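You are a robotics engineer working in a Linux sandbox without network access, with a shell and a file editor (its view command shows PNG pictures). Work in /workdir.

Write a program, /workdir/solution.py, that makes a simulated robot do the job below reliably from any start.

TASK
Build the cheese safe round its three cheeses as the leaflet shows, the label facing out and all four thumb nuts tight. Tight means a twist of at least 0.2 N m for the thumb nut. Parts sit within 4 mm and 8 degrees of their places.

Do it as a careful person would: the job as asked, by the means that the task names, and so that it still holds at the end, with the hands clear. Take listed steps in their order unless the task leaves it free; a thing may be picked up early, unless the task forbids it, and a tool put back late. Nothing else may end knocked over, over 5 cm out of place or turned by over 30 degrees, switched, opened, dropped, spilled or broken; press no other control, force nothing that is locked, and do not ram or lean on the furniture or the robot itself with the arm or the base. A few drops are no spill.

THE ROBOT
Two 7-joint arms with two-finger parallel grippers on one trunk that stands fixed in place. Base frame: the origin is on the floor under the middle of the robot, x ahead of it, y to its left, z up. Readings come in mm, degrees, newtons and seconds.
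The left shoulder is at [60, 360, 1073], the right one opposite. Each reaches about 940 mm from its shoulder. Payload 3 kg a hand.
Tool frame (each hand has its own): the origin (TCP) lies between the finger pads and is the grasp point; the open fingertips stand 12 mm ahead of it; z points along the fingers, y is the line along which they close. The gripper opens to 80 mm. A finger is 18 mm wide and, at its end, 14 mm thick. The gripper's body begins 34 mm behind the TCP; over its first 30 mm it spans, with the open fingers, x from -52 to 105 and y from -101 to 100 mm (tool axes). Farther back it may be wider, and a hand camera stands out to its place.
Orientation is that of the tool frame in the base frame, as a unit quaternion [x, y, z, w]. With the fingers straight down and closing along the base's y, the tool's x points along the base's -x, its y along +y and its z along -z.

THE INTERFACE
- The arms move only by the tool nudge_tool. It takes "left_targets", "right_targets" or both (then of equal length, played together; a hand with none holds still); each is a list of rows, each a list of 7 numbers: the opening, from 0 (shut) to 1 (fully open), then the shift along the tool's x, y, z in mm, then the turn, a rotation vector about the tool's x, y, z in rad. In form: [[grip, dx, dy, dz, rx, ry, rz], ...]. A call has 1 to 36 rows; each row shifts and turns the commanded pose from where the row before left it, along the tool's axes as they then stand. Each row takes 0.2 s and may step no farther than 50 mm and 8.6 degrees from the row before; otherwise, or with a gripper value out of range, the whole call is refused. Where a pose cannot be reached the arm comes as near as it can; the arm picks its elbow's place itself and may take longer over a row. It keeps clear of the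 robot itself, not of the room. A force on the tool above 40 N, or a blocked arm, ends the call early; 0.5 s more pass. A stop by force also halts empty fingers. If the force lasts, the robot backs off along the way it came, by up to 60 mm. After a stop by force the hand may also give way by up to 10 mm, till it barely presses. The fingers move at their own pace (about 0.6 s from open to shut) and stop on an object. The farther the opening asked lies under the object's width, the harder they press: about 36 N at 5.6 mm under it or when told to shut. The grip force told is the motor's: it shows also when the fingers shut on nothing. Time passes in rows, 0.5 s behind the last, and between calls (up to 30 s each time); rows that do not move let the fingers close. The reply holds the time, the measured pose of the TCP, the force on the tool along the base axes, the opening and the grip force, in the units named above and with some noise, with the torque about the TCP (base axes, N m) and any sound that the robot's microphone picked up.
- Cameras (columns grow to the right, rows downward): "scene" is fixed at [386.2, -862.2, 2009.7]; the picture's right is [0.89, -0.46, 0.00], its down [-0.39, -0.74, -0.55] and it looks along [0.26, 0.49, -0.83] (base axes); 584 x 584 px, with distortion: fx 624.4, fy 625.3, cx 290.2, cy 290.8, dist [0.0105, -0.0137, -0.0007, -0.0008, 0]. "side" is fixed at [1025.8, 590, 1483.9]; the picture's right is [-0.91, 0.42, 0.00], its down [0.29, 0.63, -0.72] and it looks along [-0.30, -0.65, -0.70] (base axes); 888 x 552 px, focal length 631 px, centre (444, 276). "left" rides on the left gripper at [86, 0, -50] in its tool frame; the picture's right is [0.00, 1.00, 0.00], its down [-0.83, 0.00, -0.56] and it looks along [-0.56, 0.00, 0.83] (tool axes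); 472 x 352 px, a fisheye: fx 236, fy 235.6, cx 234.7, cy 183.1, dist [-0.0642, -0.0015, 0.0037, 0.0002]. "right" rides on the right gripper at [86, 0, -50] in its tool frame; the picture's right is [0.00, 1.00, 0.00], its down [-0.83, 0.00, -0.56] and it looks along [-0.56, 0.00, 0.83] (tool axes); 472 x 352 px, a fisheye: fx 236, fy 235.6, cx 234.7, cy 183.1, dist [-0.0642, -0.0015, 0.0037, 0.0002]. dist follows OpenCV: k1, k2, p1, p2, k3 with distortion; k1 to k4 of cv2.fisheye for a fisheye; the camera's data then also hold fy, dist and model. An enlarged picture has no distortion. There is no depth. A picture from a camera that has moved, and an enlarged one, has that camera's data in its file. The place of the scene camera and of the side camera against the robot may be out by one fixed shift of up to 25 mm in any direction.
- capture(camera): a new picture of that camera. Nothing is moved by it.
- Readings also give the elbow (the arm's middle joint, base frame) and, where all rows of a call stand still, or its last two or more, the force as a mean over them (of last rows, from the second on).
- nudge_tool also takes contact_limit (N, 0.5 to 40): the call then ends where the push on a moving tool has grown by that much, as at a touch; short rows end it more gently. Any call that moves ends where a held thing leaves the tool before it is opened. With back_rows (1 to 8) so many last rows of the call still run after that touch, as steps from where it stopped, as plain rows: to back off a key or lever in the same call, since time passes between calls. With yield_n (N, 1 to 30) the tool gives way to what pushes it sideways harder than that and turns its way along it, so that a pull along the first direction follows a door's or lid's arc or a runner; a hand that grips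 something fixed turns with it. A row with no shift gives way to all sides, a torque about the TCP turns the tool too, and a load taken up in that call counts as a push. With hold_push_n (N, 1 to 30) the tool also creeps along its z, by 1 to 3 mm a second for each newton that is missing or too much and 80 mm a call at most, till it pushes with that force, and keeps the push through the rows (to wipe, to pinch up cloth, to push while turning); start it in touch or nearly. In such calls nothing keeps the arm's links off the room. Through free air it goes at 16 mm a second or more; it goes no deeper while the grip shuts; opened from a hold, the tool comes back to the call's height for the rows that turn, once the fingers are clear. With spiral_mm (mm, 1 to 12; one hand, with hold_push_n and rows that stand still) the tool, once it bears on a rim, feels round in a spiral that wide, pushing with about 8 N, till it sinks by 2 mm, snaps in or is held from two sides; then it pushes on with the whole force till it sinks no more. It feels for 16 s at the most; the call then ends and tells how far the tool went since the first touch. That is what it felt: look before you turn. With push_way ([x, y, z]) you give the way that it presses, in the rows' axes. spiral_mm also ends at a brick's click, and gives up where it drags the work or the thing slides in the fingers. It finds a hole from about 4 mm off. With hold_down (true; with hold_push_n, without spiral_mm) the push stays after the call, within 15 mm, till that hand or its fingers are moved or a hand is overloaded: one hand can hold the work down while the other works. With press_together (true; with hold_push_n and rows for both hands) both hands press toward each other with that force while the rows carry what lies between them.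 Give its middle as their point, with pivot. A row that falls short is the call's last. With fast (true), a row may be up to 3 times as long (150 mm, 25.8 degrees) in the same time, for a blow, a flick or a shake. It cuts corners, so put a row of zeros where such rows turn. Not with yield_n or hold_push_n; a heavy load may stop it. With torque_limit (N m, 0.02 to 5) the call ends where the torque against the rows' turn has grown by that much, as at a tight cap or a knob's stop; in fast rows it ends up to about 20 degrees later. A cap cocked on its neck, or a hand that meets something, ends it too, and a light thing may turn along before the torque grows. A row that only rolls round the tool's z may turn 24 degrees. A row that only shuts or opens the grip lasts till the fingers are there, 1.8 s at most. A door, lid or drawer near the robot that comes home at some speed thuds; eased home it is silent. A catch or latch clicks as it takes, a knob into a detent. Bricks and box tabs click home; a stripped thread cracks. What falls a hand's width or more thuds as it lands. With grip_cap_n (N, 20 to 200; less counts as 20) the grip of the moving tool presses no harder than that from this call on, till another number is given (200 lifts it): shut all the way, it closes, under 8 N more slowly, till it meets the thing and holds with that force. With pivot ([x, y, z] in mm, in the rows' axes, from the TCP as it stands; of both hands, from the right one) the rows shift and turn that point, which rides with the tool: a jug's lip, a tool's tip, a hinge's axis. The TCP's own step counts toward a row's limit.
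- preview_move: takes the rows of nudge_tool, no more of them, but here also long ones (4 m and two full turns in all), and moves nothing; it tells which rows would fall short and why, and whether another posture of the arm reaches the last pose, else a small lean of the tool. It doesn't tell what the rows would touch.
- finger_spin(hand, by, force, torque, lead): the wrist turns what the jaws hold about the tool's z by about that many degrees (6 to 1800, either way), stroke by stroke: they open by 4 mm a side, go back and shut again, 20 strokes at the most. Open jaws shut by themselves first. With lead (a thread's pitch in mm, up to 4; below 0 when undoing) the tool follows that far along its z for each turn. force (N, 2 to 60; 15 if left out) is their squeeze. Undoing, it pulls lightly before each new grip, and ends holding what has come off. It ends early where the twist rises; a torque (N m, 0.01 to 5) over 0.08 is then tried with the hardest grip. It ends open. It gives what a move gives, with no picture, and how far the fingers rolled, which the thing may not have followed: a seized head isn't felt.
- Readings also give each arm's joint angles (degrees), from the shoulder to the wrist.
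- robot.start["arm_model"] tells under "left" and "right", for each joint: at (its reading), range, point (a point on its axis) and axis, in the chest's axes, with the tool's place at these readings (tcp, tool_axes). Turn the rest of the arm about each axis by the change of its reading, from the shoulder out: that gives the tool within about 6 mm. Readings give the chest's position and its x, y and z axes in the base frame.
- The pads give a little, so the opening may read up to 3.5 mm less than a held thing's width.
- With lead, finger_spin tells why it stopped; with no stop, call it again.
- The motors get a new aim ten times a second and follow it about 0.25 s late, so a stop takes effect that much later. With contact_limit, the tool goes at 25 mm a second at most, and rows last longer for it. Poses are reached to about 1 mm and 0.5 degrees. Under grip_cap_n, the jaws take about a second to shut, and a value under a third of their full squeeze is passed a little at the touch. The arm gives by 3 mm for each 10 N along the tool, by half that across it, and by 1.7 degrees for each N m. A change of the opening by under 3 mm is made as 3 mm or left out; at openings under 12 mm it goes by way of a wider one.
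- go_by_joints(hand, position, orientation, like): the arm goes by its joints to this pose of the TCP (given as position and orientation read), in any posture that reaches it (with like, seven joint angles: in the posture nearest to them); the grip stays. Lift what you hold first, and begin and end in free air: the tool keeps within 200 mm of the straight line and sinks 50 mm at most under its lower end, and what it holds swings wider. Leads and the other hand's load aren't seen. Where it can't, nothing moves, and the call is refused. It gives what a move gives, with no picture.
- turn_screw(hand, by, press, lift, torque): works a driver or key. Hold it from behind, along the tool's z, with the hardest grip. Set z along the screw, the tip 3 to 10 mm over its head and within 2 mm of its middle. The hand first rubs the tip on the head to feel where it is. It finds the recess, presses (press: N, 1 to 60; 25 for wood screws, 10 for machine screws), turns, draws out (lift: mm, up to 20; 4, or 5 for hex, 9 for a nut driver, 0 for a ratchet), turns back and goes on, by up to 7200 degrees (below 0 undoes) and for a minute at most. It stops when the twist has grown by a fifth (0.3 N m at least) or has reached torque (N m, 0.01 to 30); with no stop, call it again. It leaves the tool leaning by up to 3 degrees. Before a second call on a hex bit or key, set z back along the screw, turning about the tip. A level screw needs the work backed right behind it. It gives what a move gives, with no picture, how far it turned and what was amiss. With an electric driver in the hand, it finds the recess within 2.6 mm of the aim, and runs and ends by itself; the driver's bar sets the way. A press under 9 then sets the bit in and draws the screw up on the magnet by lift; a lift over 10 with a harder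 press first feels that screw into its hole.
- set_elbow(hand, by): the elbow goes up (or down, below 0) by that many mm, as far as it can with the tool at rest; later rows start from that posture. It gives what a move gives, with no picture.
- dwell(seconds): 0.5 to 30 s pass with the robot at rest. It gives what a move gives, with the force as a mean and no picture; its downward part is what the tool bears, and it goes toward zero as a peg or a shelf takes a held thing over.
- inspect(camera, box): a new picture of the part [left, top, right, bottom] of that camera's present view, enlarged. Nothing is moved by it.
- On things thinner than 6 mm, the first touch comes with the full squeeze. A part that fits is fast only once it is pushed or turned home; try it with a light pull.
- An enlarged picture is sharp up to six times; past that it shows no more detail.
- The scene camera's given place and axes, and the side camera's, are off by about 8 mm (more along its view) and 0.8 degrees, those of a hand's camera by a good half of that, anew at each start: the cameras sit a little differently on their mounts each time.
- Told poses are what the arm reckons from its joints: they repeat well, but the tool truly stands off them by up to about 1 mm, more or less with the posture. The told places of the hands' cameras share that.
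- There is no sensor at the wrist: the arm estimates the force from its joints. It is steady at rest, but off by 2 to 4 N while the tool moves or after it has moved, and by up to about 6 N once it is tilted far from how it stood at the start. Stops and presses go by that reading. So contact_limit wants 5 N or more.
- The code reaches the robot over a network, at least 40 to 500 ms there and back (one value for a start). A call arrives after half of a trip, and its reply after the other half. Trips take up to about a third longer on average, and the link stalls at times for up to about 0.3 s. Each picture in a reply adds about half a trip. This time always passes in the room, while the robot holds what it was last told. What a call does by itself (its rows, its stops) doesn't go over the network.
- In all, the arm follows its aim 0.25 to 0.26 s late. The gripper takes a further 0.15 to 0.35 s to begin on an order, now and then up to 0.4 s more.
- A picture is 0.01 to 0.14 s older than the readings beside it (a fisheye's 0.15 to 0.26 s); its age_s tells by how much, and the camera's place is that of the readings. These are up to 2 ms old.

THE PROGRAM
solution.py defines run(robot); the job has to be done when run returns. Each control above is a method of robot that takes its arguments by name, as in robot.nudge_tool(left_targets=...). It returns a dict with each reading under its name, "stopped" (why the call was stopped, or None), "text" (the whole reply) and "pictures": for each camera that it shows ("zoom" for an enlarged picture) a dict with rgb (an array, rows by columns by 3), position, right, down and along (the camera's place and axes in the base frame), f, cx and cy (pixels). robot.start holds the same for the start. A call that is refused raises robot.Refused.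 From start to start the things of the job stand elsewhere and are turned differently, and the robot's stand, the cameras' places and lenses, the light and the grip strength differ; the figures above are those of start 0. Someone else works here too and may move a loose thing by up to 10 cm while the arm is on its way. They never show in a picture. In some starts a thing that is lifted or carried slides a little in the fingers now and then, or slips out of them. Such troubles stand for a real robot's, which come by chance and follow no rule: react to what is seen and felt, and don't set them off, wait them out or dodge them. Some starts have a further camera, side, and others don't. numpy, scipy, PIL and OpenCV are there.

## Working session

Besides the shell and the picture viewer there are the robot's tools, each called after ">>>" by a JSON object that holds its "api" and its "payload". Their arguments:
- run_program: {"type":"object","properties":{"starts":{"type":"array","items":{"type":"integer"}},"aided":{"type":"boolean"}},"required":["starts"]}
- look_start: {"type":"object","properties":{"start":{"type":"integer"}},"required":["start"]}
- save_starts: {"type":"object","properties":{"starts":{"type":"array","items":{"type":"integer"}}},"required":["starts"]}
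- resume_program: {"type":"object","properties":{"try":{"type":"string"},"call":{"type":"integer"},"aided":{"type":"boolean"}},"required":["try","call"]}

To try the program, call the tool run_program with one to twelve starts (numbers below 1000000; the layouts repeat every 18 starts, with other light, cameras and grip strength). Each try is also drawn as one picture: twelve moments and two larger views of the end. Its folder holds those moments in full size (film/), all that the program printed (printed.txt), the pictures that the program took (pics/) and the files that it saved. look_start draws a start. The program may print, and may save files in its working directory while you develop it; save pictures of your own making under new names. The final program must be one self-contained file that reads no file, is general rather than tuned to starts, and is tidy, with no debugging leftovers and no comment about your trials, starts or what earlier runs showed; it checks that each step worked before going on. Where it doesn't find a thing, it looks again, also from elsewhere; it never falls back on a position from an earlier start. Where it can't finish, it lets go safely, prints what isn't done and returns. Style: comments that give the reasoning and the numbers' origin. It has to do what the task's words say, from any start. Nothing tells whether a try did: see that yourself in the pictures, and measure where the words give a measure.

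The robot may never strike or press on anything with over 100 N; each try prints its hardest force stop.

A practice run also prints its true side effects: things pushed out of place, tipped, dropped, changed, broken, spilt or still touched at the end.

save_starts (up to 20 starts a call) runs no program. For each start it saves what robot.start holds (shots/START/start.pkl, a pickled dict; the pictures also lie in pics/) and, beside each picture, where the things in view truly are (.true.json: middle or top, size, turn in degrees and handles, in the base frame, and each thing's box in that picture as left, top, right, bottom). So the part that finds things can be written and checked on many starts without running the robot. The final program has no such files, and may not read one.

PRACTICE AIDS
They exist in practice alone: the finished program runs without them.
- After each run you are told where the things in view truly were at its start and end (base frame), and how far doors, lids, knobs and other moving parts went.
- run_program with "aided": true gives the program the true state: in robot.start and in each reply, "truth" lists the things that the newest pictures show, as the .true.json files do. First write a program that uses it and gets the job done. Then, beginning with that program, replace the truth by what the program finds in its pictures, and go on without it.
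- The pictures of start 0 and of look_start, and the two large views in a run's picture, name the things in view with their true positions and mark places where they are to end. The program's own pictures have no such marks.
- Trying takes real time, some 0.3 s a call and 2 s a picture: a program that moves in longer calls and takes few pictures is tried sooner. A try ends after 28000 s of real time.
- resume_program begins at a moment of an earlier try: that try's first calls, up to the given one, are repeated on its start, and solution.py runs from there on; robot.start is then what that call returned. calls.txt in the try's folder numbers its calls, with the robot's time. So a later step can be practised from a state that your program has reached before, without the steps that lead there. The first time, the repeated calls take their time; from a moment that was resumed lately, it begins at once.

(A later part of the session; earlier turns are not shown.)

```bash
cd /workdir/dev; cat builder.py
```

```text
# ----------------------------------------------------------------------------
# Grips
# ----------------------------------------------------------------------------

NUT_HOLD = 15.0     # the TCP's height over a nut's underside


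def roof_grips():
    """By the handle. Where the arm is too short for that the hand leans; the light roof turns with the pads."""
    return [Grip(tool_pose(0, 0, 27, yaw, 0, lean), 16, 19, hover=70, drawback=abs(lean),
                 settled=tool_pose(0, 0, 27, yaw))
            for lean in (0, 3, -3, 6, -6, 9, -9, 12, -12) for yaw in (0, 180)]


def rim_grips():
    """One finger in the base's recess, one outside its long edge. Off the middle,
    away from the camera's side, so that the camera clears the rod."""
    return [Grip(tool_pose(-side * along, 69.7 * edge, 27.5, 90 - 90 * side), 46.6, 5, hover=60)
            for along in (15, 22, 30) for side in (-1, 1) for edge in (-1, 1)]


def rack_grips():
    """By an end bar, 11 mm towards the camera, so that the rod passes between the hand's body and the camera."""
    return [Grip(tool_pose(82 * end, 11 * side, 25.5, 90 * side), 8, 15, hover=70)
            for end in (-1, 1) for side in (-1, 1)]


def cheese_grips(kind):
    """Low down, where the cone is nearly upright too, and a little towards the rack's
    middle, which keeps the hand's body off the rods. A cheese is round, so the
    hand may come from any side; squarely across the slate is best."""
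    height, width = {"goat cheese": (15, 44.8), "washed cheese": (16, 44), "ashed cheese": (17, 42)}[kind]
    depth = SHAPES[kind].high[2] - height + 12
    return [Grip(turn("z", about) @ tool_pose(-3 * np.sign(CHEESES[kind]), 0, height, yaw), width, depth,
                 hover=depth + 25, drawback=abs(about) / 10, shut=width - 3.5)
            for about in range(-90, 90, 15) for yaw in (0, 180)]


def post_grips():
    """At the very top, so that the hand's body stays 4 mm over the rod when the post is home."""
    return [Grip(tool_pose(0, 0, POST_HEIGHT - 8, yaw), 26, 20) for yaw in (0, 90, 180, 270)]


def corner_grips(panel):
    """A top corner, with the hand tilted back in the panel's plane. That reaches
    farther, and leaves the top rail free for the other hand."""
    half = panel.shape.high[0]
    return [Grip(tool_pose(end * (half - inward), 0, PANEL_HEIGHT - 0.8 * inward, 90 - 90 * end, -tilt), 6,
                 1.3 * inward + 12, drawback=(12 - inward) + abs(tilt - 45) / 5)
            for end in (-1, 1) for inward in (12, 9, 6) for tilt in (35, 45, 55, 65)]


def rail_grip(panel, end):
    """The top rail, upright, so near one end that the camera looks down on that end's face."""
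    return Grip(tool_pose(end * (panel.shape.high[0] - 42), 0, PANEL_HEIGHT - 8, 90 - 90 * end), 6, 20)


def nut_grips():
    """The fingertips end 3 mm over the nut's underside. It has no front, so its own x is taken along the tool's."""
    return [Grip(tool_pose(0, 0, NUT_HOLD, yaw), 25, 15, settled=tool_pose(0, 0, NUT_HOLD, 0))
            for yaw in range(0, 360, 15)]


# ----------------------------------------------------------------------------
# Sliding the base
# ----------------------------------------------------------------------------

def slide_route(start, obstacles, grip, arm, goal_cost):
    """The base's poses on the cheapest way to a good goal, on a lattice of 10 mm
    and 5 degrees. goal_cost takes a function that carries a point of the base to
    all poses of the lattice, and their yaws."""
    low, high = np.array(TABLE_AREA)
    free = np.pad(np.ones((high - low) // 2, np.uint8), 1)

    def cells(points):
        return tuple(np.moveaxis(((points[..., :2] - low) / 2 + 1).astype(int).clip(0, np.array(free.shape) - 1), -1, 0))

    free[cells(obstacles)] = 0
    room_map = 2 * cv2.distanceTransform(free, cv2.DIST_L2, 5)
    steps = np.stack(np.meshgrid(np.arange(-30, 11), np.arange(-55, 11), np.arange(-9, 10), indexing="ij"), -1)
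    x, y, yaws = np.moveaxis(steps * (10, 10, 5) + (*start[:2, 3], yaw_of(start)), -1, 0)
    cos, sin = np.cos(np.radians(yaws)), np.sin(np.radians(yaws))

    def carried(point):
        return np.stack([x + cos * point[0] - sin * point[1], y + sin * point[0] + cos * point[1],
                         np.full(x.shape, TABLE + point[2])], -1)

    fingers = apply(grip.pose, corners((-9, -grip.opening / 2 - 14, 0), (9, grip.opening / 2 + 14, 0)))
    outline = np.vstack([along_edges(rectangle(118, 93, 0), 12)[0], corners((-118, -93, 0), (118, 93, 0)), fingers])
    room = np.min([room_map[cells(carried(point))] for point in outline], 0)
    toll = np.where((room > 3) & (arm.spare_reach(carried(grip.pose[:3, 3])) > 6), 1 + 150 / room.clip(3) ** 2, np.inf)
    number = np.arange(toll.size).reshape(toll.shape)
    first = number[(steps == 0).all(-1)][0]
    toll.flat[first] = 1
    inner = np.argwhere(np.isfinite(toll))
    links = []
    for move in lattice((-1, -1, -1), (1, 1, 1), 1).astype(int):
        a, b = tuple(inner.T), tuple((inner + move).clip(0, np.array(toll.shape) - 1).T)
        links.append(np.column_stack([number[a], number[b], 10 * np.linalg.norm(move) * toll[b]]))
    links = np.vstack(links)
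    links = links[np.isfinite(links[:, 2]) & (links[:, 0] != links[:, 1])]
    graph = coo_matrix((links[:, 2], links[:, :2].T.astype(int)), shape=(toll.size,) * 2)
    cost, before = dijkstra(graph, indices=first, return_predecessors=True)
    cost = cost + np.where(room > 8, goal_cost(carried, yaws), np.inf).ravel()
    if not np.isfinite(cost.min()):
        raise Failure("there is no way to slide the base to where the arm can work on it")
    route = [cost.argmin()]
    while route[-1] != first:
        route.append(before[route[-1]])
    return [placed(x.flat[i], y.flat[i], TABLE, yaws.flat[i]) for i in route[::-1]]


# ----------------------------------------------------------------------------
# The job
# ----------------------------------------------------------------------------

CHEESES = {"goat cheese": -52, "ashed cheese": 0, "washed cheese": 52}     # along the rack, as the leaflet shows
# Each panel with the rods that it stands between. The front is the base's -y side.
WALLS = [("long panel", ((-95, 70), (95, 70))), ("short panel", ((95, -70), (95, 70))),
         ("short panel", ((-95, -70), (-95, 70))), ("labelled panel", ((-95, -70), (95, -70)))]
HAND_OVER = (610, -20, TABLE + 50)      # where the left hand holds a panel out for the right one
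POST_YAWS = {(-95, -70): 0, (95, -70): 90, (95, 70): 180, (-95, 70): 270}     # both grooves face along the walls

# All fits have about 1 mm of play. Where a part lands on a rim, these steps to the side are tried in turn.
SIDESTEPS = [(0, 0), (0, 0), (0.7, 0.7), (-0.7, -0.7), (0.7, -0.7), (-0.7, 0.7), (1.3, 0), (-1.3, 0), (0, 1.3), (0, -1.3)]
GROOVE_STEPS = [0, 0, 1.2, -1.2, 0.5, -0.5, 2.3, -2.3]

# A panel goes in one corner at a time. Each stage names the corner that it tests (0 near, 1 far) and its
# poses: the near corner's distance from its groove's floor, its depth, and how much higher the far corner is.
# Backing the near end against its groove's floor gives the far corner all of the play.
ENTRY = [(0, [(2.5, 4, 10)]), (1, [(-0.2, 4, 7), (-0.3, 7, 1.5)]), (1, [(0.3, 15, 0.5)])]

PITCH = 1.0         # of the rods' M6 thread
STROKE = 280.0      # what the wrist can turn through, with 15 degrees to spare at each end
TIGHT = 0.4         # twice the twist that is asked for, as the arm's reading of it is only good to 0.1 N m


class Builder(Bench):
    def __init__(self, robot):
        super().__init__(robot)
        self.surveys = 0
        self.label_side = -1    # the sign of y on the labelled panel's outer face

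    def steps(self):
        steps = [("look round", self.survey), ("clear the roof out of the way", self.park_roof),
                 ("bring the base within reach", self.fetch_base), ("rack", self.fit_rack),
                 ("slide the base to the work place", self.slide_to_work)]
        steps += [(kind, partial(self.set_cheese, kind)) for kind in CHEESES]
        steps += [(f"post {i + 1}", partial(self.set_post, rod)) for i, rod in enumerate(RODS)]
        steps += [(kind, partial(self.set_panel, kind, rods)) for kind, rods in WALLS]
        steps += [("roof", self.set_roof)]
        steps += [(f"nut {i + 1}", partial(self.set_nut, rod)) for i, rod in enumerate(RODS)]
        return steps

    def carry_out(self, step):
        """A step takes up from wherever its part is, so after a mishap it can simply be begun again."""
        for attempt in range(6):
            try:
                if attempt:
                    self.recover()
                for arm in self.arms:
                    self.ease_posture(arm)
                return step()
            except Mishap as mishap:
                print(f"Starting the step again: {mishap}.")
        raise Failure("it went wrong six times")

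    def follow(self, leader):
        """The base and what is built on it go together: where one of them is tells where all are."""
        if leader.seat is not None:
            pose = leader.pose @ inverse(leader.seat)
            self.base.pose = placed(*pose[:3, 3], yaw_of(pose))
        for part in self.built():
            part.pose = self.base.pose @ part.seat

    # -- what is where

    def survey(self):
        """Each new attempt looks from other places."""
        self.parts, views, sightings = [], [], []
        jog = np.array([-8, 30, 0, 10]) * (-1) ** self.surveys * ((self.surveys + 1) // 2)
        self.surveys += 1
        for arm in self.arms:
            arm.camera.mount = nominal_mount()
        for stances in LOOK_ROUND:
            views += self.look_from(np.array(stances) + jog)
            if not self.parts:
                for view in views:
                    learn_table_tone(view)
                for kind in ("base", "roof"):
                    found = candidates(views[1:], SHAPES[kind], *TABLE_AREA, 1)
                    if not found:
                        raise Mishap(f"the {kind} is not to be seen")
                    self.parts.append(Part(kind, nearest_turn(found[0][0], -90, 180)))
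            for view in views[-2:]:
                for part in self.parts:
                    seen = apply(view.seen_pose(part), part.shape.points)
                    if view.shows(seen).mean() > 0.7 and np.linalg.norm(seen, axis=1).mean() < 520:
                        arm = getattr(self, view.camera.hand)
                        sightings.append(sighting(self.enlarged(arm, apply(part.pose, part.shape.points), 15), part))
        cameras = [trace.view.camera for trace in calibrate(filter(None, sightings))]
        if min(cameras.count(arm.camera) for arm in self.arms) < 2:
            raise Mishap("too little was seen to tell how the cameras sit")
        for kind, count, foot in [("rack", 1, 0), ("slate", 1, 0), *[(cheese, 1, SLATE_TOP) for cheese in CHEESES],
                                  ("post", 4, 0), ("nut", 4, 0), ("labelled panel", 1, STAND_FLOOR),
                                  ("long panel", 1, STAND_FLOOR)]:
            if len(self.find(kind, views, count, attitude=shift(z=foot))) < count:
                raise Mishap(f"a {kind} is not to be seen")
        # The short panels, half hidden, stand in the stand's two inner slots; each is looked at again before use.
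        first, last = self.all_of(*PANELS)
        last.pose = nearest_turn(last.pose, yaw_of(first.pose), 180)
        self.parts += [Part("short panel", between(first.pose, last.pose, share)) for share in (1 / 3, 2 / 3)]
        for cheese in self.all_of(*CHEESES):
            cheese.pose = nearest_turn(placed(*cheese.place, yaw_of(self.all_of("slate")[0].pose)), -90, 180)
        self.parts += [Part("stand", panel.pose @ shift(z=-STAND_FLOOR)) for panel in self.all_of(*PANELS)]

    # -- step 1: the base, where the right arm reaches all four rods

    def park_roof(self):
        """The base has to pass where the roof lies. The roof waits at the table's
        right end, crosswise, with its middle 60 mm inside the edge."""
        arm = self.right
        roof = self.fetch("roof", roof_grips())
        self.lift(arm, 15)
        cloud = self.cloud()
        spots = [placed(x, TABLE_AREA[0][1] + 60, TABLE, yaw) for x in range(680, 780, 30) for yaw in (0, 180)]
        self.put_down(arm, max(spots, key=lambda spot: clearance(self.tool_for(arm, spot), 16, cloud, roof)
                               - abs(arm.twist(self.tool_for(arm, spot))) / 5))

    def slide_base(self, grip, goal_cost):
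        """With the fingers shut on the base or its rack."""
        arm, base = self.right, self.base
        route = slide_route(base.pose, self.cloud([base, *self.built()]), grip, arm, goal_cost)
        hold = inverse(base.pose) @ arm.aim
        try:
            self.move({arm: [pose @ hold for pose in route[::-2][::-1]]}, step=30, settle=1)
        finally:
            base.pose = arm.pose @ inverse(hold)
            base.pose = placed(*base.place[:2], TABLE, yaw_of(base.pose))
            self.follow(base)

    def rack_seat_grips(self, spare):
        """The rack's grips that the arm can also keep at the base."""
        return [grip for grip in rack_grips()
                if self.right.reaches(self.base.pose @ shift(z=FLOOR) @ grip.pose, spare)]

    def fetch_base(self):
        arm, base = self.right, self.base

        def goal_cost(carried, yaws):
            spare = np.max([arm.spare_reach(carried(grip.pose[:3, 3])) for grip in rack_grips()], 0)
            return np.where(spare > 35, 0, np.inf)

        for _ in range(3):
            if self.rack_seat_grips(20):
                return
            grip = self.take(arm, base, rim_grips())
            if not grip:
                raise Failure("the base is out of reach")
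            self.leave(arm)
            self.slide_base(grip, goal_cost)
            self.let_go(arm)
            self.check_base(arm)
        raise Failure("the base doesn't come along")

    # -- setting parts in

    def loose(self, kind):
        return [part for part in self.all_of(kind) if part.seat is None]

    def on_base(self, part):
        return (np.abs(apply(inverse(self.base.pose), self.pose_of(part)[:3, 3])[:2]) < self.base.shape.high[:2]).all()

    def check_base(self, arm):
        """See where the base is now; under the roof it is hidden, and the roof tells instead."""
        self.base.pose = placed(*self.base.place[:2], TABLE, yaw_of(self.base.pose))
        self.follow(self.base)
        board = next((part for part in self.built() if part.kind == "roof"), self.base)
        lost = self.look(arm, [board]) and self.look(arm, [board], reach=18)
        if lost:
            self.search(board)
        self.follow(board)
        if lost:
            raise Mishap("the base wasn't where it had been")

    def fetch(self, kind, grips):
        """Get a part of this kind into the right hand, and clear of what bore it.
        The left hand passes on, over the table, what lies too far."""
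< truncated lines 291-428 >
...})
        self.feel(arm, self.tool_for(arm, self.base.pose @ seat, -0.5), 6.0, 1.5)
        self.release(seat)

    # -- step 4: the posts

    def set_post(self, rod):
        arm, seat, mouth = self.right, placed(*rod, FLOOR, POST_YAWS[rod]), ROD_TOP - FLOOR
        self.fetch("post", [grip for grip in post_grips() if abs(arm.twist(self.base.pose @ seat @ grip.pose)) < 135])
        self.travel(arm, self.against_table(arm, self.tool_for(arm, self.base.pose @ seat, mouth + 28)))
        self.check_hold(arm)
        self.bring_over(seat, mouth + 14, see_hold=False)
        target = self.ease_in(self.base.pose @ seat, mouth + 3, mouth - 6, may_swing=False)
        self.lower(self.tool_for(arm, target, 12))
        self.stir_in(self.base.pose @ seat)
        self.release(seat)

    def stir_in(self, target):
        """The socket has less play than the rod, so the post often lands on its rim, 6 mm high. Lightly
        pressed, and swung round its top by a degree, its foot goes round the rod until it drops in."""
        arm = self.right
        for press in (0.6, 1.0, 0.3, 1.4, 0.6, 1.0):
            if self.feel(arm, self.tool_for(arm, target, -1.5), 6.0, 1.5) < 4:
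                return
            pressed = self.tool_for(arm, target, self.pose_of(arm.held)[2, 3] - target[2, 3] - press)
            swings = [turn("z", way) @ turn("y", 1.0) @ turn("z", -way) for way in range(0, 540, 45)]
            self.move({arm: [pressed @ swing for swing in swings] + [pressed]})
        raise Mishap("the post doesn't go into its socket")

    # -- steps 5 and 6: the panels

    def hand_over(self, panel):
        """The left hand holds the panel out, far end to the right, just over the table;
        the right one looks at its face and at its end, and takes it by the top rail."""
        left, right = self.left, self.right
        end = -np.sign(left.grip.pose[0, 3])
        grip = rail_grip(panel, end)
        self.travel(left, self.tool_for(left, placed(*HAND_OVER, -90 * end)))
        self.leave(left)
        try:
            above = panel.pose @ grip.pose @ shift(z=-grip.hover)
            views = []
            for pose in (above @ shift(65, 25, -30) @ turn("z", 65), above):
                self.travel(right, pose, grip.opening, make_room=False)
                views.append(self.enlarged(right, apply(panel.pose, panel.shape.skin), 10))
            if fit(views, {panel: HELD_OUT}, self.in_room(), 16, FROM_AFAR)[panel] < 0.4:
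                raise Mishap(f"the {panel.kind} can't be made out in the left hand")
            if panel.kind == "labelled panel":
                self.label_side = label_side(views[0], panel)
            self.reach_round(right, panel.pose @ grip.pose, grip)
            self.close_on(right, panel, grip)
        except Mishap:
            panel.pose, panel.hand, left.held = inverse(left.pose) @ panel.pose, left.name, panel
            raise
        self.let_go(left)

    def fetch_panel(self, kind):
        """From the stand by way of the left hand; or out of its grooves again, if it didn't sit right."""
        left, right = self.left, self.right
        panel = self.in_work if self.in_work in self.loose(kind) else min(
            self.loose(kind), key=lambda part: np.linalg.norm(part.place - left.shoulder))
        if not panel.hand:
            arm, grips = (right, [rail_grip(panel, -1), rail_grip(panel, 1)]) if self.on_base(panel) else (
                left, corner_grips(panel))
            if not self.take(arm, panel, grips):
                raise Failure(f"the {kind} can't be taken where it stands")
            self.feel(arm, raised(arm.aim, 32 if arm is left else 160), limit=10.0)
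        if left.held:
            self.hand_over(panel)
        return panel

    def check_panel_hold(self):
        """Across the pads by its edges, between them by its end face. Returns that face as it looks now."""
        arm, panel = self.right, self.right.held
        view, before = self.view_of_held(arm), panel.pose
        fit([view], {panel: ACROSS_PADS}, reach=4)
        panel.pose = EndFace(view, panel).measured_pose()
        if panel.pose is None or fit([view], {panel: ACROSS_PADS}, reach=0)[panel] < 0.45:
            panel.pose = before
            raise Mishap(f"the {panel.kind} doesn't sit in the fingers as it did")
        return EndFace(view, panel)

    def wall(self, rods, seen=False):
        """A frame at the floor of the first rod's groove, level with the posts' tops, with x towards
        the other groove; on request from pictures, as each post has 1 mm of play on its rod."""
        arm = self.right
        tops = [Part("post top", self.base.pose @ placed(*rod, EAVES, POST_YAWS[rod])) for rod in rods]
        for top in tops if seen else ():
            expected, view = top.pose, self.enlarged(arm, apply(top.pose, top.shape.skin), 8)
            if not view or fit([view], {top: IN_SOCKET}, [self.base, arm.held], 4)[top] < 0.7 or gap(expected, top.pose)[0] > 5:
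                raise Mishap("a post's top can't be made out")
        near, far = (top.place + GROOVE * max(top.pose[:3, :2].T, key=lambda axis: axis @ (other.place - top.place))
                     for top, other in (tops, tops[::-1]))
        return placed(*near[:2], self.base.place[2] + EAVES, np.degrees(np.arctan2(*(far - near)[1::-1])))

    def tool_at_wall(self, wall, along, depth, rise=0.0, near=0.0, far=0.0):
        """Where the tool has to be for the held panel's lower corner on the camera's side to be `along` from
        its groove's floor and `depth` deep, the far corner `rise` higher, and the two `near` and `far` aside."""
        panel = self.right.held
        half, end = panel.shape.high[0], np.sign(panel.pose[0, 0])
        lie = turn("z", np.degrees((far - near) / (2 * half))) @ turn("y", -np.degrees(rise / (2 * half)))
        return wall @ shift(along, near, -depth) @ lie @ inverse(panel.pose @ placed(end * half, 0, 0, 90 + 90 * end))

    def enter_grooves(self, rods, aside):
        """Returns the wall's frame and the sidesteps with which both corners went in."""
        arm, misses = self.right, [0, 0]
        while max(misses) < len(GROOVE_STEPS):
            # Right over its slot the panel would hide one of the posts, and the other would hide its foot.
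            self.travel(arm, self.tool_at_wall(self.wall(rods), 1, -36, 0, aside, aside))
            face = self.check_panel_hold()
            self.check_base(arm)
            wall, sidesteps = self.wall(rods, seen=True), [GROOVE_STEPS[count] for count in misses]
            along, _, rise = ENTRY[0][1][0]
            self.move({arm: [self.tool_at_wall(wall, along, depth, rise, *sidesteps) for depth in (-36, -4)]}, settle=1)
            for corner, poses in ENTRY:
                # A corner that lands on a post swings the panel by 2 degrees or more; a rub, by a third of that.
                if any(self.feel(arm, self.tool_at_wall(wall, *pose, *sidesteps), 6.0, 1.5) > 1.5 for pose in poses) \
                        or EndFace(self.view_of_held(arm), arm.held).moved_since(face) > 0.5:
                    misses[corner] += 1
                    break
            else:
                return wall, sidesteps
            self.feel(arm, raised(arm.aim, 50), limit=12.0)
        raise Mishap(f"the {arm.held.kind} doesn't find its grooves")

    def set_panel(self, kind, rods):
        arm, panel = self.right, self.fetch_panel(kind)
        middle = apply(self.base.pose, (*np.mean(rods, 0), DECK))
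        outward = (middle - self.base.place) * (1, 1, 0)

        def drawback(rods):
            tool = self.tool_at_wall(self.wall(rods), 0, 0)
            label_inside = kind == "labelled panel" and self.label_side * (tool @ panel.pose)[:3, 1] @ outward < 0
            return abs(arm.twist(tool)) + 1000 * label_inside

        rods = min((rods, rods[::-1]), key=drawback)
        # The panel is measured beside its slot: outside, against the table, where the arm allows that.
        aside = 45 * np.sign(self.wall(rods)[:3, 1] @ outward)
        if not arm.is_at_ease(self.tool_at_wall(self.wall(rods), 1, -36, 0, aside, aside)):
            aside = -aside
        wall, sidesteps = self.enter_grooves(rods, aside)
        self.lower(self.tool_at_wall(wall, 0.8, EAVES - DECK - 4, 0, *sidesteps))
        if self.feel(arm, self.tool_at_wall(wall, 0.8, EAVES - DECK + 1, 0, *sidesteps), 6.0, 1.5) > 3.5:
            raise Mishap(f"the {kind} doesn't reach the base")
        yaw = yaw_of(inverse(self.base.pose) @ self.pose_of(panel))
        seat = placed(*np.mean(rods, 0), DECK, 90 * round(yaw / 90))
        self.let_go(arm)
        heading = np.degrees(np.arctan2(outward[1], outward[0]))
        faces = [tool_pose(*middle[:2], TABLE + ROD_TOP + 40, heading + turned) for turned in (0, 30, -30, 50, -50)]
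        self.see_seated(panel, seat, next(pose for pose in faces if abs(arm.twist(pose)) < 125))
        if kind == "labelled panel":
            self.label_side = label_side(self.enlarged(arm, apply(panel.pose, panel.shape.skin)), panel)
            if self.label_side * panel.pose[:3, 1] @ outward < 0:
                raise Mishap("the label faces inward")
        panel.seat = seat

    # -- step 7: the roof

    def set_roof(self):
        arm, seat, mouth = self.right, shift(z=EAVES), ROD_TOP - EAVES
        if arm.held or self.on_base(self.all_of("roof")[0]):
            self.put_down(arm, self.fetch("roof", roof_grips()).home)
        # The held roof hides everything, so the rods are looked at first, from where the hand will be.
        self.travel(arm, self.base.pose @ tool_pose(0, 0, ROD_TOP + 90, 0), 80)
        self.check_base(arm)
        self.fetch("roof", roof_grips())
        seat = min((seat, seat @ turn("z", 180)),
                   key=lambda seat: abs(arm.twist(self.tool_for(arm, self.base.pose @ seat))))
        self.bring_over(seat, mouth + 14, see_base=False)
        target = self.ease_in(self.base.pose @ seat, mouth + 4, mouth - 8, may_swing=True)
        self.lower(self.tool_for(arm, target, 4))
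        if self.feel(arm, self.tool_for(arm, target, -1.5), 6.0, 1.5) > 4:
            raise Mishap("the roof doesn't reach the posts")
        self.release(seat)

    # -- step 8: the nuts

    def is_on_rod(self, nut, rod):
        if nut not in self.loose("nut"):
            return False
        x, y, z = apply(inverse(self.base.pose), self.pose_of(nut)[:3, 3])
        return np.hypot(x - rod[0], y - rod[1]) < 8 and EAVES < z < ROD_TOP - 3

    def find_rod(self, rod):
        """Its tip, from two sides at right angles; the wrist ends wound back for the first stroke."""
        arm, tip = self.right, Part("rod end", self.base.pose @ shift(*rod, ROD_TOP))
        views = []
        for twist in (STROKE / 2 - 90, STROKE / 2):
            self.travel(arm, self.tool_for(arm, placed(*tip.place, arm.easy_yaw(tip.place) + twist), 22))
            views.append(self.enlarged(arm, apply(tip.pose, tip.shape.skin), 10))
        if fit(views, {tip: STANDING_ROUND}, reach=5)[tip] < 0.5:
            raise Mishap("the rod's tip can't be made out")
        return placed(*tip.place, arm.easy_yaw(tip.place) + STROKE / 2)

    def start_nut(self, rod):
        """A nut slides 6 mm onto its rod before the thread takes. Set on the tip up to 2 mm off, it
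        centres itself when it is turned under a light push."""
        arm = self.right
        for _ in range(3):
            nut = self.fetch("nut", nut_grips())
            place = apply(self.base.pose, (*rod, ROD_TOP))
            self.bring_over(placed(*rod, ROD_TOP, arm.easy_yaw(place) + STROKE / 2 - 90 - yaw_of(self.base.pose)), 22)
            if abs(nut.place[2] - NUT_HOLD) < 2:
                break
            self.put_down(arm, self.free_spot(arm))     # it has slid, and may hang askew
        else:
            raise Mishap("the nut keeps sliding in the fingers")
        tip = self.find_rod(rod)
        self.move({arm: [self.tool_for(arm, tip, 3)]}, settle=1)
        for way in (1, -1, 1):
            self.feel(arm, raised(arm.aim, tip[2, 3] - 7 - (arm.aim @ nut.pose)[2, 3]), 6.0, 1.2)
            if self.pose_of(nut)[2, 3] < tip[2, 3] - 3.5:
                return nut
            self.play({arm: arm.rows([raised(arm.aim, -1.5)], 1.0) + arm.roll(way * STROKE)})
        raise Mishap("the nut doesn't go onto its rod")

    def stroke(self, nut, shut, torque, step):
        """Wind the wrist back with open fingers, shut them, and turn the nut, following it down its thread.
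        Returns whether the twist has risen to `torque`."""
        arm = self.right
        rows = []
        if arm.twist(arm.aim) < 0:
            arm.opening = 33.0
            upright = tool_pose(*arm.aim[:2, 3], nut.place[2] + NUT_HOLD, yaw_of(arm.aim))
            rows = arm.still(1) + arm.rows([upright], 5.0) + arm.roll(arm.twist(arm.aim) - STROKE / 2)
        arm.opening = shut
        if self.play({arm: rows + arm.still(1)}) or not arm.pinches(arm.grip):
            raise Mishap("the nut isn't between the fingers")
        before, seated = arm.twist(arm.aim), self.base.place[2] + EAVES + ROOF
        lead = min(PITCH * (before + STROKE / 2) / 360, nut.place[2] - seated)
        rows = arm.rows([raised(arm.aim, -lead)], 1.0) + arm.roll(before + STROKE / 2, step)
        stopped = self.play({arm: rows}, torque_limit=torque)
        if stopped and ("limit at" in stopped or "reach" in stopped):
            raise Mishap(stopped)
        sunk = PITCH * (before - arm.twist(arm.pose)) / 360
        nut.pose = shift(*arm.pose[:2, 3], max(nut.place[2] - sunk, seated))
        return bool(stopped)

    def set_nut(self, rod):
        arm, nut = self.right, self.in_work
        if self.is_on_rod(nut, rod) and not arm.held:
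            self.take(arm, nut, nut_grips())
        if not (arm.held and self.is_on_rod(nut, rod)):
            nut = self.start_nut(rod)
        self.leave(arm)
        # Six turns bring it onto the roof. A quick stroke stops late, so it is made with
        # the lightest grip, which slips before it can harm the thread; the last are slow.
        for _ in range(11):
            if self.stroke(nut, 22.0, 0.25, 23.9):
                break
        if not any(self.stroke(nut, 0.0, TIGHT, 4.0) for _ in range(3)):
            raise Mishap("the nut doesn't come tight")
        self.let_go(arm)
        self.check_base(arm)
        seat = shift(*rod, EAVES + ROOF)
        self.see_seated(nut, seat, arm.aim)
        nut.seat = seat


def run(robot):
    builder = Builder(robot)
    steps = builder.steps()
    for number, (name, step) in enumerate(steps):
        try:
            builder.carry_out(step)
        except Exception as error:      # whatever it was, nothing may stay in the hands
            print(f"Giving up at '{name}': {error}. Not done: {', '.join(name for name, _ in steps[number:])}.")
            break
    else:
        print("The cheese safe is built.")
    builder.stand_down()
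```

```bash
cd /workdir/dev; sed -n 286,432p builder.py; cat arms.py
```

```text
            raise Mishap("the base wasn't where it had been")

    def fetch(self, kind, grips):
        """Get a part of this kind into the right hand, and clear of what bore it.
        The left hand passes on, over the table, what lies too far."""
        for _ in range(5):
            if self.left.held:
                self.put_down(self.left, self.free_spot(self.left))
            arm = self.right
            if not arm.held:
                parts = [self.in_work] if self.in_work in self.loose(kind) else self.loose(kind)
                choices = [(arm, part) for arm in (self.right, self.left) for part in parts
                           if self.best_grip(arm, part, grips)]
                if not choices:
                    raise Failure(f"no {kind} can be taken where it stands")
                arm, part = choices[0]
                if not self.take(arm, part, grips):
                    continue
            if self.on_base(arm.held):
                self.withdraw(arm)
            self.lift(arm, 15)
            if arm is self.right:
                return arm.held
        raise Mishap(f"no {kind} came to hand")

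    def bring_over(self, seat, height, see_hold=True, see_base=True):
        """Hold the part `height` mm over its seat, by pictures of how it sits in the fingers and of the base."""
        arm = self.right
        for _ in range(3):
            before = self.tool_for(arm, self.base.pose @ seat, height)
            self.travel(arm, before)
            if see_hold:
                self.check_hold(arm)
            if see_base:
                self.check_base(arm)
            distance, angle = gap(before, self.tool_for(arm, self.base.pose @ seat, height))
            if distance < 3 and angle < 2:
                return

    def lower(self, goal):
        """Slide the held part down its guides. A stop may be no more than a rub, so it gets three tries."""
        arm = self.right
        for _ in range(3):
            if self.feel(arm, goal) < 2.5:
                return
            self.lift(arm, 3)
        raise Mishap(f"the {arm.held.kind} sticks on its way down")

    def ease_in(self, target, above, below, may_swing):
        """Lower the held part from `above` to `below` mm over the target. Where it lands on a rim
        instead, the hand feels that or the part swings in the fingers: try again a little to the side.
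        Returns the target as it was met."""
        arm = self.right
        for sidestep in SIDESTEPS:
            aim = target @ shift(*sidestep)
            self.move({arm: [self.tool_for(arm, aim, above)]}, settle=1)
            touched, hold = self.feel(arm, self.tool_for(arm, aim, below), 6.0, 1.5) > 4, arm.held.pose
            swung = may_swing and not touched and self.check_hold(arm, SWUNG) > 1.5
            arm.held.pose = hold
            if not touched and not swung:
                return aim
            self.lift(arm, above - below + 8 if may_swing else 3)
            if may_swing:
                self.check_hold(arm)
        raise Mishap(f"the {arm.held.kind} doesn't go in")

    def see_seated(self, part, seat, viewpoint):
        """See that the part has stayed in its seat; from a second side, if in doubt.
        Along the line of sight a picture is good to about 1.5 mm."""
        arm = self.right
        for pose in (viewpoint, raised(viewpoint, 110) @ turn("z", 50 * np.sign(arm.twist(viewpoint)))):
            if gap(arm.aim, pose)[0] > 1:
                self.travel(arm, arm.within_reach(pose))
            part.pose = self.base.pose @ seat
            missing = self.look(arm, [part], freedoms={part: SEATED if len(part.shape.boxes) else STANDING_ROUND})
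            distance, angle = gap(part.pose, self.base.pose @ seat)
            if not missing and distance < 3.5 and angle < 5:
                return
            if part.kind != "roof":     # which hides the base
                self.check_base(arm)
        raise Mishap(f"the {part.kind} doesn't sit right")

    def release(self, seat):
        arm, part = self.right, self.right.held
        self.let_go(arm)
        self.see_seated(part, seat, arm.aim)
        part.seat = seat

    # -- step 2: the rack

    def fit_rack(self):
        arm, rack, seat = self.right, self.all_of("rack")[0], shift(z=FLOOR)
        if arm.held and not arm.reaches(self.tool_for(arm, self.base.pose @ seat)):
            self.put_down(arm, rack.home)       # the base has been moved
        if not arm.held:
            self.fetch_base()
            rack.pose = nearest_turn(rack.pose, yaw_of(self.base.pose), 180)
        self.fetch("rack", self.rack_seat_grips(15))
        self.bring_over(seat, ROD_TOP)
        self.move({arm: [self.tool_for(arm, self.base.pose @ seat, 19)]}, step=25, settle=1)
        self.check_hold(arm)
        self.check_base(arm)
        self.ease_in(self.base.pose @ seat, 9, -1, may_swing=True)
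        self.release(seat)

    def slide_to_work(self):
        arm, rack = self.right, self.all_of("rack")[0]

        def spare_reach(carried):
            return np.min([arm.spare_reach(carried((*rod, ROD_TOP + POST_HEIGHT))) for rod in RODS], 0)

        def goal_cost(carried, yaws):
            spare = spare_reach(carried)
            return np.where(spare > 25, 4 * np.abs(wrap(yaws + 90)) + 3 * np.maximum(80 - spare, 0), np.inf)

        grip = self.take(arm, rack, rack_grips())
        if not grip:
            raise Failure("the rack's bar is out of reach")
        self.leave(arm)
        self.follow(rack)
        self.slide_base(Grip(rack.seat @ grip.pose, grip.width, grip.depth), goal_cost)
        self.let_go(arm)
        self.lift(arm, 100)
        self.check_base(arm)
        if spare_reach(partial(apply, self.base.pose)) < 15:
            raise Mishap("the base hasn't come along")

    # -- step 3: the cheeses

    def set_cheese(self, kind):
        """Each keeps the turn that it had on the slate, as far as the rods leave the hand room for that."""
        arm = self.right
        self.fetch(kind, cheese_grips(kind))
        cloud = self.cloud()

        def cost(seat):
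            tool = self.tool_for(arm, self.base.pose @ seat)
            cramped = clearance(tool, arm.grip.opening, cloud) < 1.5 or not arm.reaches(tool)
            return abs(yaw_of(seat)) + 1000 * cramped

        seat = min((placed(CHEESES[kind], 0, FLOOR + SLAT_TOP, yaw) for yaw in range(-180, 180, 15)), key=cost)
        self.bring_over(seat, 20)
        self.move({arm: [self.tool_for(arm, self.base.pose @ seat, 5)]})
        self.feel(arm, self.tool_for(arm, self.base.pose @ seat, -0.5), 6.0, 1.5)
        self.release(seat)

    # -- step 4: the posts


# ----------------------------------------------------------------------------
# The arms
# ----------------------------------------------------------------------------

class Mishap(Exception):
    """Something did not go as planned; the step looks again and starts over."""


def tool_pose(x, y, z, yaw, tilt=0.0, lean=0.0):
    """Fingers down with the camera's side heading to `yaw`, then tilted about
    the tool's y and leaned about its x. These six numbers are a 'stance'."""
    return placed(x, y, z, yaw) @ turn("x", 180) @ turn("y", tilt) @ turn("x", lean)


class Arm:
    def __init__(self, name, start):
        self.name, self.side = name, 1 if name == "left" else -1
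        self.shoulder = np.array([60.0, 360.0 * self.side, 1073.0])
        # Out of the other arm's way, and 600 mm from the shoulder: at about 520 the upper arm stands upright,
        # where the first and third joints lose their hold on each other.
        self.rest = tool_pose(640, 470, 1020, 180) if name == "left" else tool_pose(630, -540, 1020, 180)
        self.held = self.grip = None
        self.opening = 80.0         # as asked; `width` is as measured
        self.read(start)
        self.camera = Camera(name, start["pictures"][name], self.pose)

    def read(self, reply, rows=None):
        """`aim` is the commanded pose, from which the next rows count. The tool sticks and slips
        about it by 0.4 mm at random, so after rows that ran through, a reading corrects it only in part."""
        axes = Rotation.from_quat(reply[self.name + "_orientation"]).as_matrix()
        self.pose = frame(reply[self.name + "_position"], axes)
        self.width = reply[self.name + "_gripper_width"]
        self.squeeze = reply[self.name + "_grip_force"]
        self.force = np.array(reply[self.name + "_contact_force"])
        self.moment = np.array(reply[self.name + "_moment"])
        self.joints = reply[self.name + "_joint angles"]
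        if rows is None:
            self.aim = self.pose
        else:
            for row in rows:
                self.aim = self.aim @ from_step(np.array(row[1:]))
            self.aim = between(self.aim, self.pose, 0.6 if np.abs(self.force).max() < 4 else 0.0)

    def pinches(self, grip):
        """Is something of the grip's width between the fingers? The pads give by up to 3.5 mm."""
        return grip.width - 4.5 < self.width < grip.width + 2.5 and self.squeeze > 2

    def easy_yaw(self, place):
        """The middle of the 310 degrees that the wrist can turn through there."""
        x, y = np.moveaxis(np.asarray(place)[..., :2] - self.shoulder[:2], -1, 0)
        return 180 + np.degrees(np.arctan2(y, x)) - 45 * self.side

    def twist(self, pose):
        return wrap(yaw_of(pose) - self.easy_yaw(pose[:3, 3]))

    def stance(self, pose):
        _, pitch, roll = Rotation.from_matrix(pose[:3, :3]).as_euler("ZYX", degrees=True)
        return np.r_[pose[:3, 3], self.easy_yaw(pose[:3, 3]) + self.twist(pose), -pitch, wrap(roll - 180)]

    def spare_reach(self, places, fingers=-UP):
        """From the arm model: the wrist's middle lies 207 mm behind the TCP and
        88 mm aside, and stays within 719 mm of the shoulder."""
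        wrist = places - 207 * fingers - self.shoulder
        return 719 - np.hypot(wrist @ fingers, np.linalg.norm(np.cross(wrist, fingers), axis=-1) - 88)

    def reaches(self, pose, spare=8.0):
        return self.spare_reach(pose[:3, 3], pose[:3, 2]) >= spare and abs(self.twist(pose)) < 145

    def is_at_ease(self, pose):
        """Neither nearly stretched nor near the upright."""
        return self.reaches(pose, 15) and np.linalg.norm((pose[:3, 3] - self.shoulder)[:2]) > 575

    def within_reach(self, pose, spare=4.0):
        """The pose, drawn level towards the shoulder as far as need be."""
        inward = (self.shoulder - pose[:3, 3]) * (1, 1, 0)
        poses = (frame(share * inward) @ pose for share in np.arange(0, 0.6, 0.004))
        return next((p for p in poses if self.spare_reach(p[:3, 3], p[:3, 2]) >= spare), pose)

    def climb(self, pose, height):
        """Poses from this one up to a height, straight up as far as the arm is long enough."""
        rise = max(height - pose[2, 3], 0)
        return [pose] + [self.within_reach(shift(z=z) @ pose) for z in np.linspace(0, rise, int(rise / 44 + 1.99))[1:]]

    def route(self, poses, step, degrees):
        """Poses from here through the given ones, no more than a step apart."""
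        route, stance = [self.aim], self.stance(self.aim)
        for pose in poses:
            way = self.stance(pose) - stance
            count = int(np.ceil(max(np.linalg.norm(way[:3]) / step, np.linalg.norm(way[3:]) / degrees, 1e-6)))
            route += [tool_pose(*(stance + way * (i + 1) / count)) for i in range(count)]
            stance = stance + way
        return route

    def rows(self, poses, step, degrees=8.0):
        route = self.route(poses, step, degrees)
        return [[self.opening / 80, *map(float, to_step(inverse(a) @ b))] for a, b in zip(route, route[1:])]

    def still(self, count):
        return [[self.opening / 80] + [0.0] * 6] * count

    def roll(self, degrees, step=23.9):
        """Rows that only roll about the fingers, clockwise from above; they may be 24 degrees long."""
        count = max(1, int(np.ceil(abs(degrees) / step)))
        return [[self.opening / 80] + [0.0] * 5 + [float(np.radians(degrees / count))]] * count


class Rig:
    """Moves and pictures; keeps the arms' readings up to date."""

    def __init__(self, robot):
        self.robot = robot
        self.left, self.right = self.arms = Arm("left", robot.start), Arm("right", robot.start)

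    def play(self, rows, **options):
        """Play {arm: rows} together. Returns why they were stopped, if they were."""
        count = max(map(len, rows.values()))
        for first in range(0, count, 36):
            now = {arm: (own + arm.still(count - len(own)))[first:first + 36] for arm, own in rows.items()}
            reply = self.robot.nudge_tool(**{arm.name + "_targets": own for arm, own in now.items()}, **options)
            stopped = reply["stopped"] or next((key for key in reply if "out of reach" in key), None)
            for arm, own in now.items():
                arm.read(reply, None if stopped else own)
            if stopped:
                return stopped
        return None

    def move(self, routes, step=45.0, settle=0):
        """Move {arm: poses} through free air; `settle` still rows let the arms come to rest."""
        stopped = self.play({arm: arm.rows(poses, step) + arm.still(settle) for arm, poses in routes.items()})
        if stopped:
            raise Mishap(stopped)
        for arm, poses in routes.items():
            if arm.held and not arm.pinches(arm.grip):
                raise Mishap(f"the {arm.held.kind} has left the fingers")
            distance, angle = gap(arm.pose, poses[-1])
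            if distance > 6 or angle > 3:
                raise Mishap(f"the {arm.name} arm ended {distance:.0f} mm and {angle:.0f} degrees off its aim")

    def picture(self, arm):
        picture = self.robot.capture(camera=arm.name)["pictures"][arm.name]
        return View(picture, arm.camera, arm.width)

    def enlarged(self, arm, points, margin=6.0):
        """An enlarged picture round these points and `margin` mm more, or None if they are out of view."""
        lens = arm.camera.lens
        seen = apply(inverse(arm.pose @ arm.camera.mount), points)
        seen = seen[seen[:, 2] > np.cos(np.radians(52)) * np.linalg.norm(seen, axis=1)]
        if not len(seen):
            return None
        pixels = to_pixels(lens, seen)
        border = margin * lens["f"] / np.linalg.norm(seen, axis=1)[:, None]
        low, high = (pixels - border).min(0), (pixels + border).max(0)
        # Six times is the most that shows more detail: a box of 472 / 6 pixels.
        half = np.maximum((high - low) / 2, 39)
        size = np.array([472, 352])
        box = np.r_[np.maximum((low + high) / 2 - half, 0), np.minimum((low + high) / 2 + half, size)]
        if (box[2:] - box[:2]).min() < 20:
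            return None
        picture = self.robot.inspect(camera=arm.name, box=[int(b) for b in box])["pictures"]["zoom"]
        return View(picture, arm.camera, arm.width)
```

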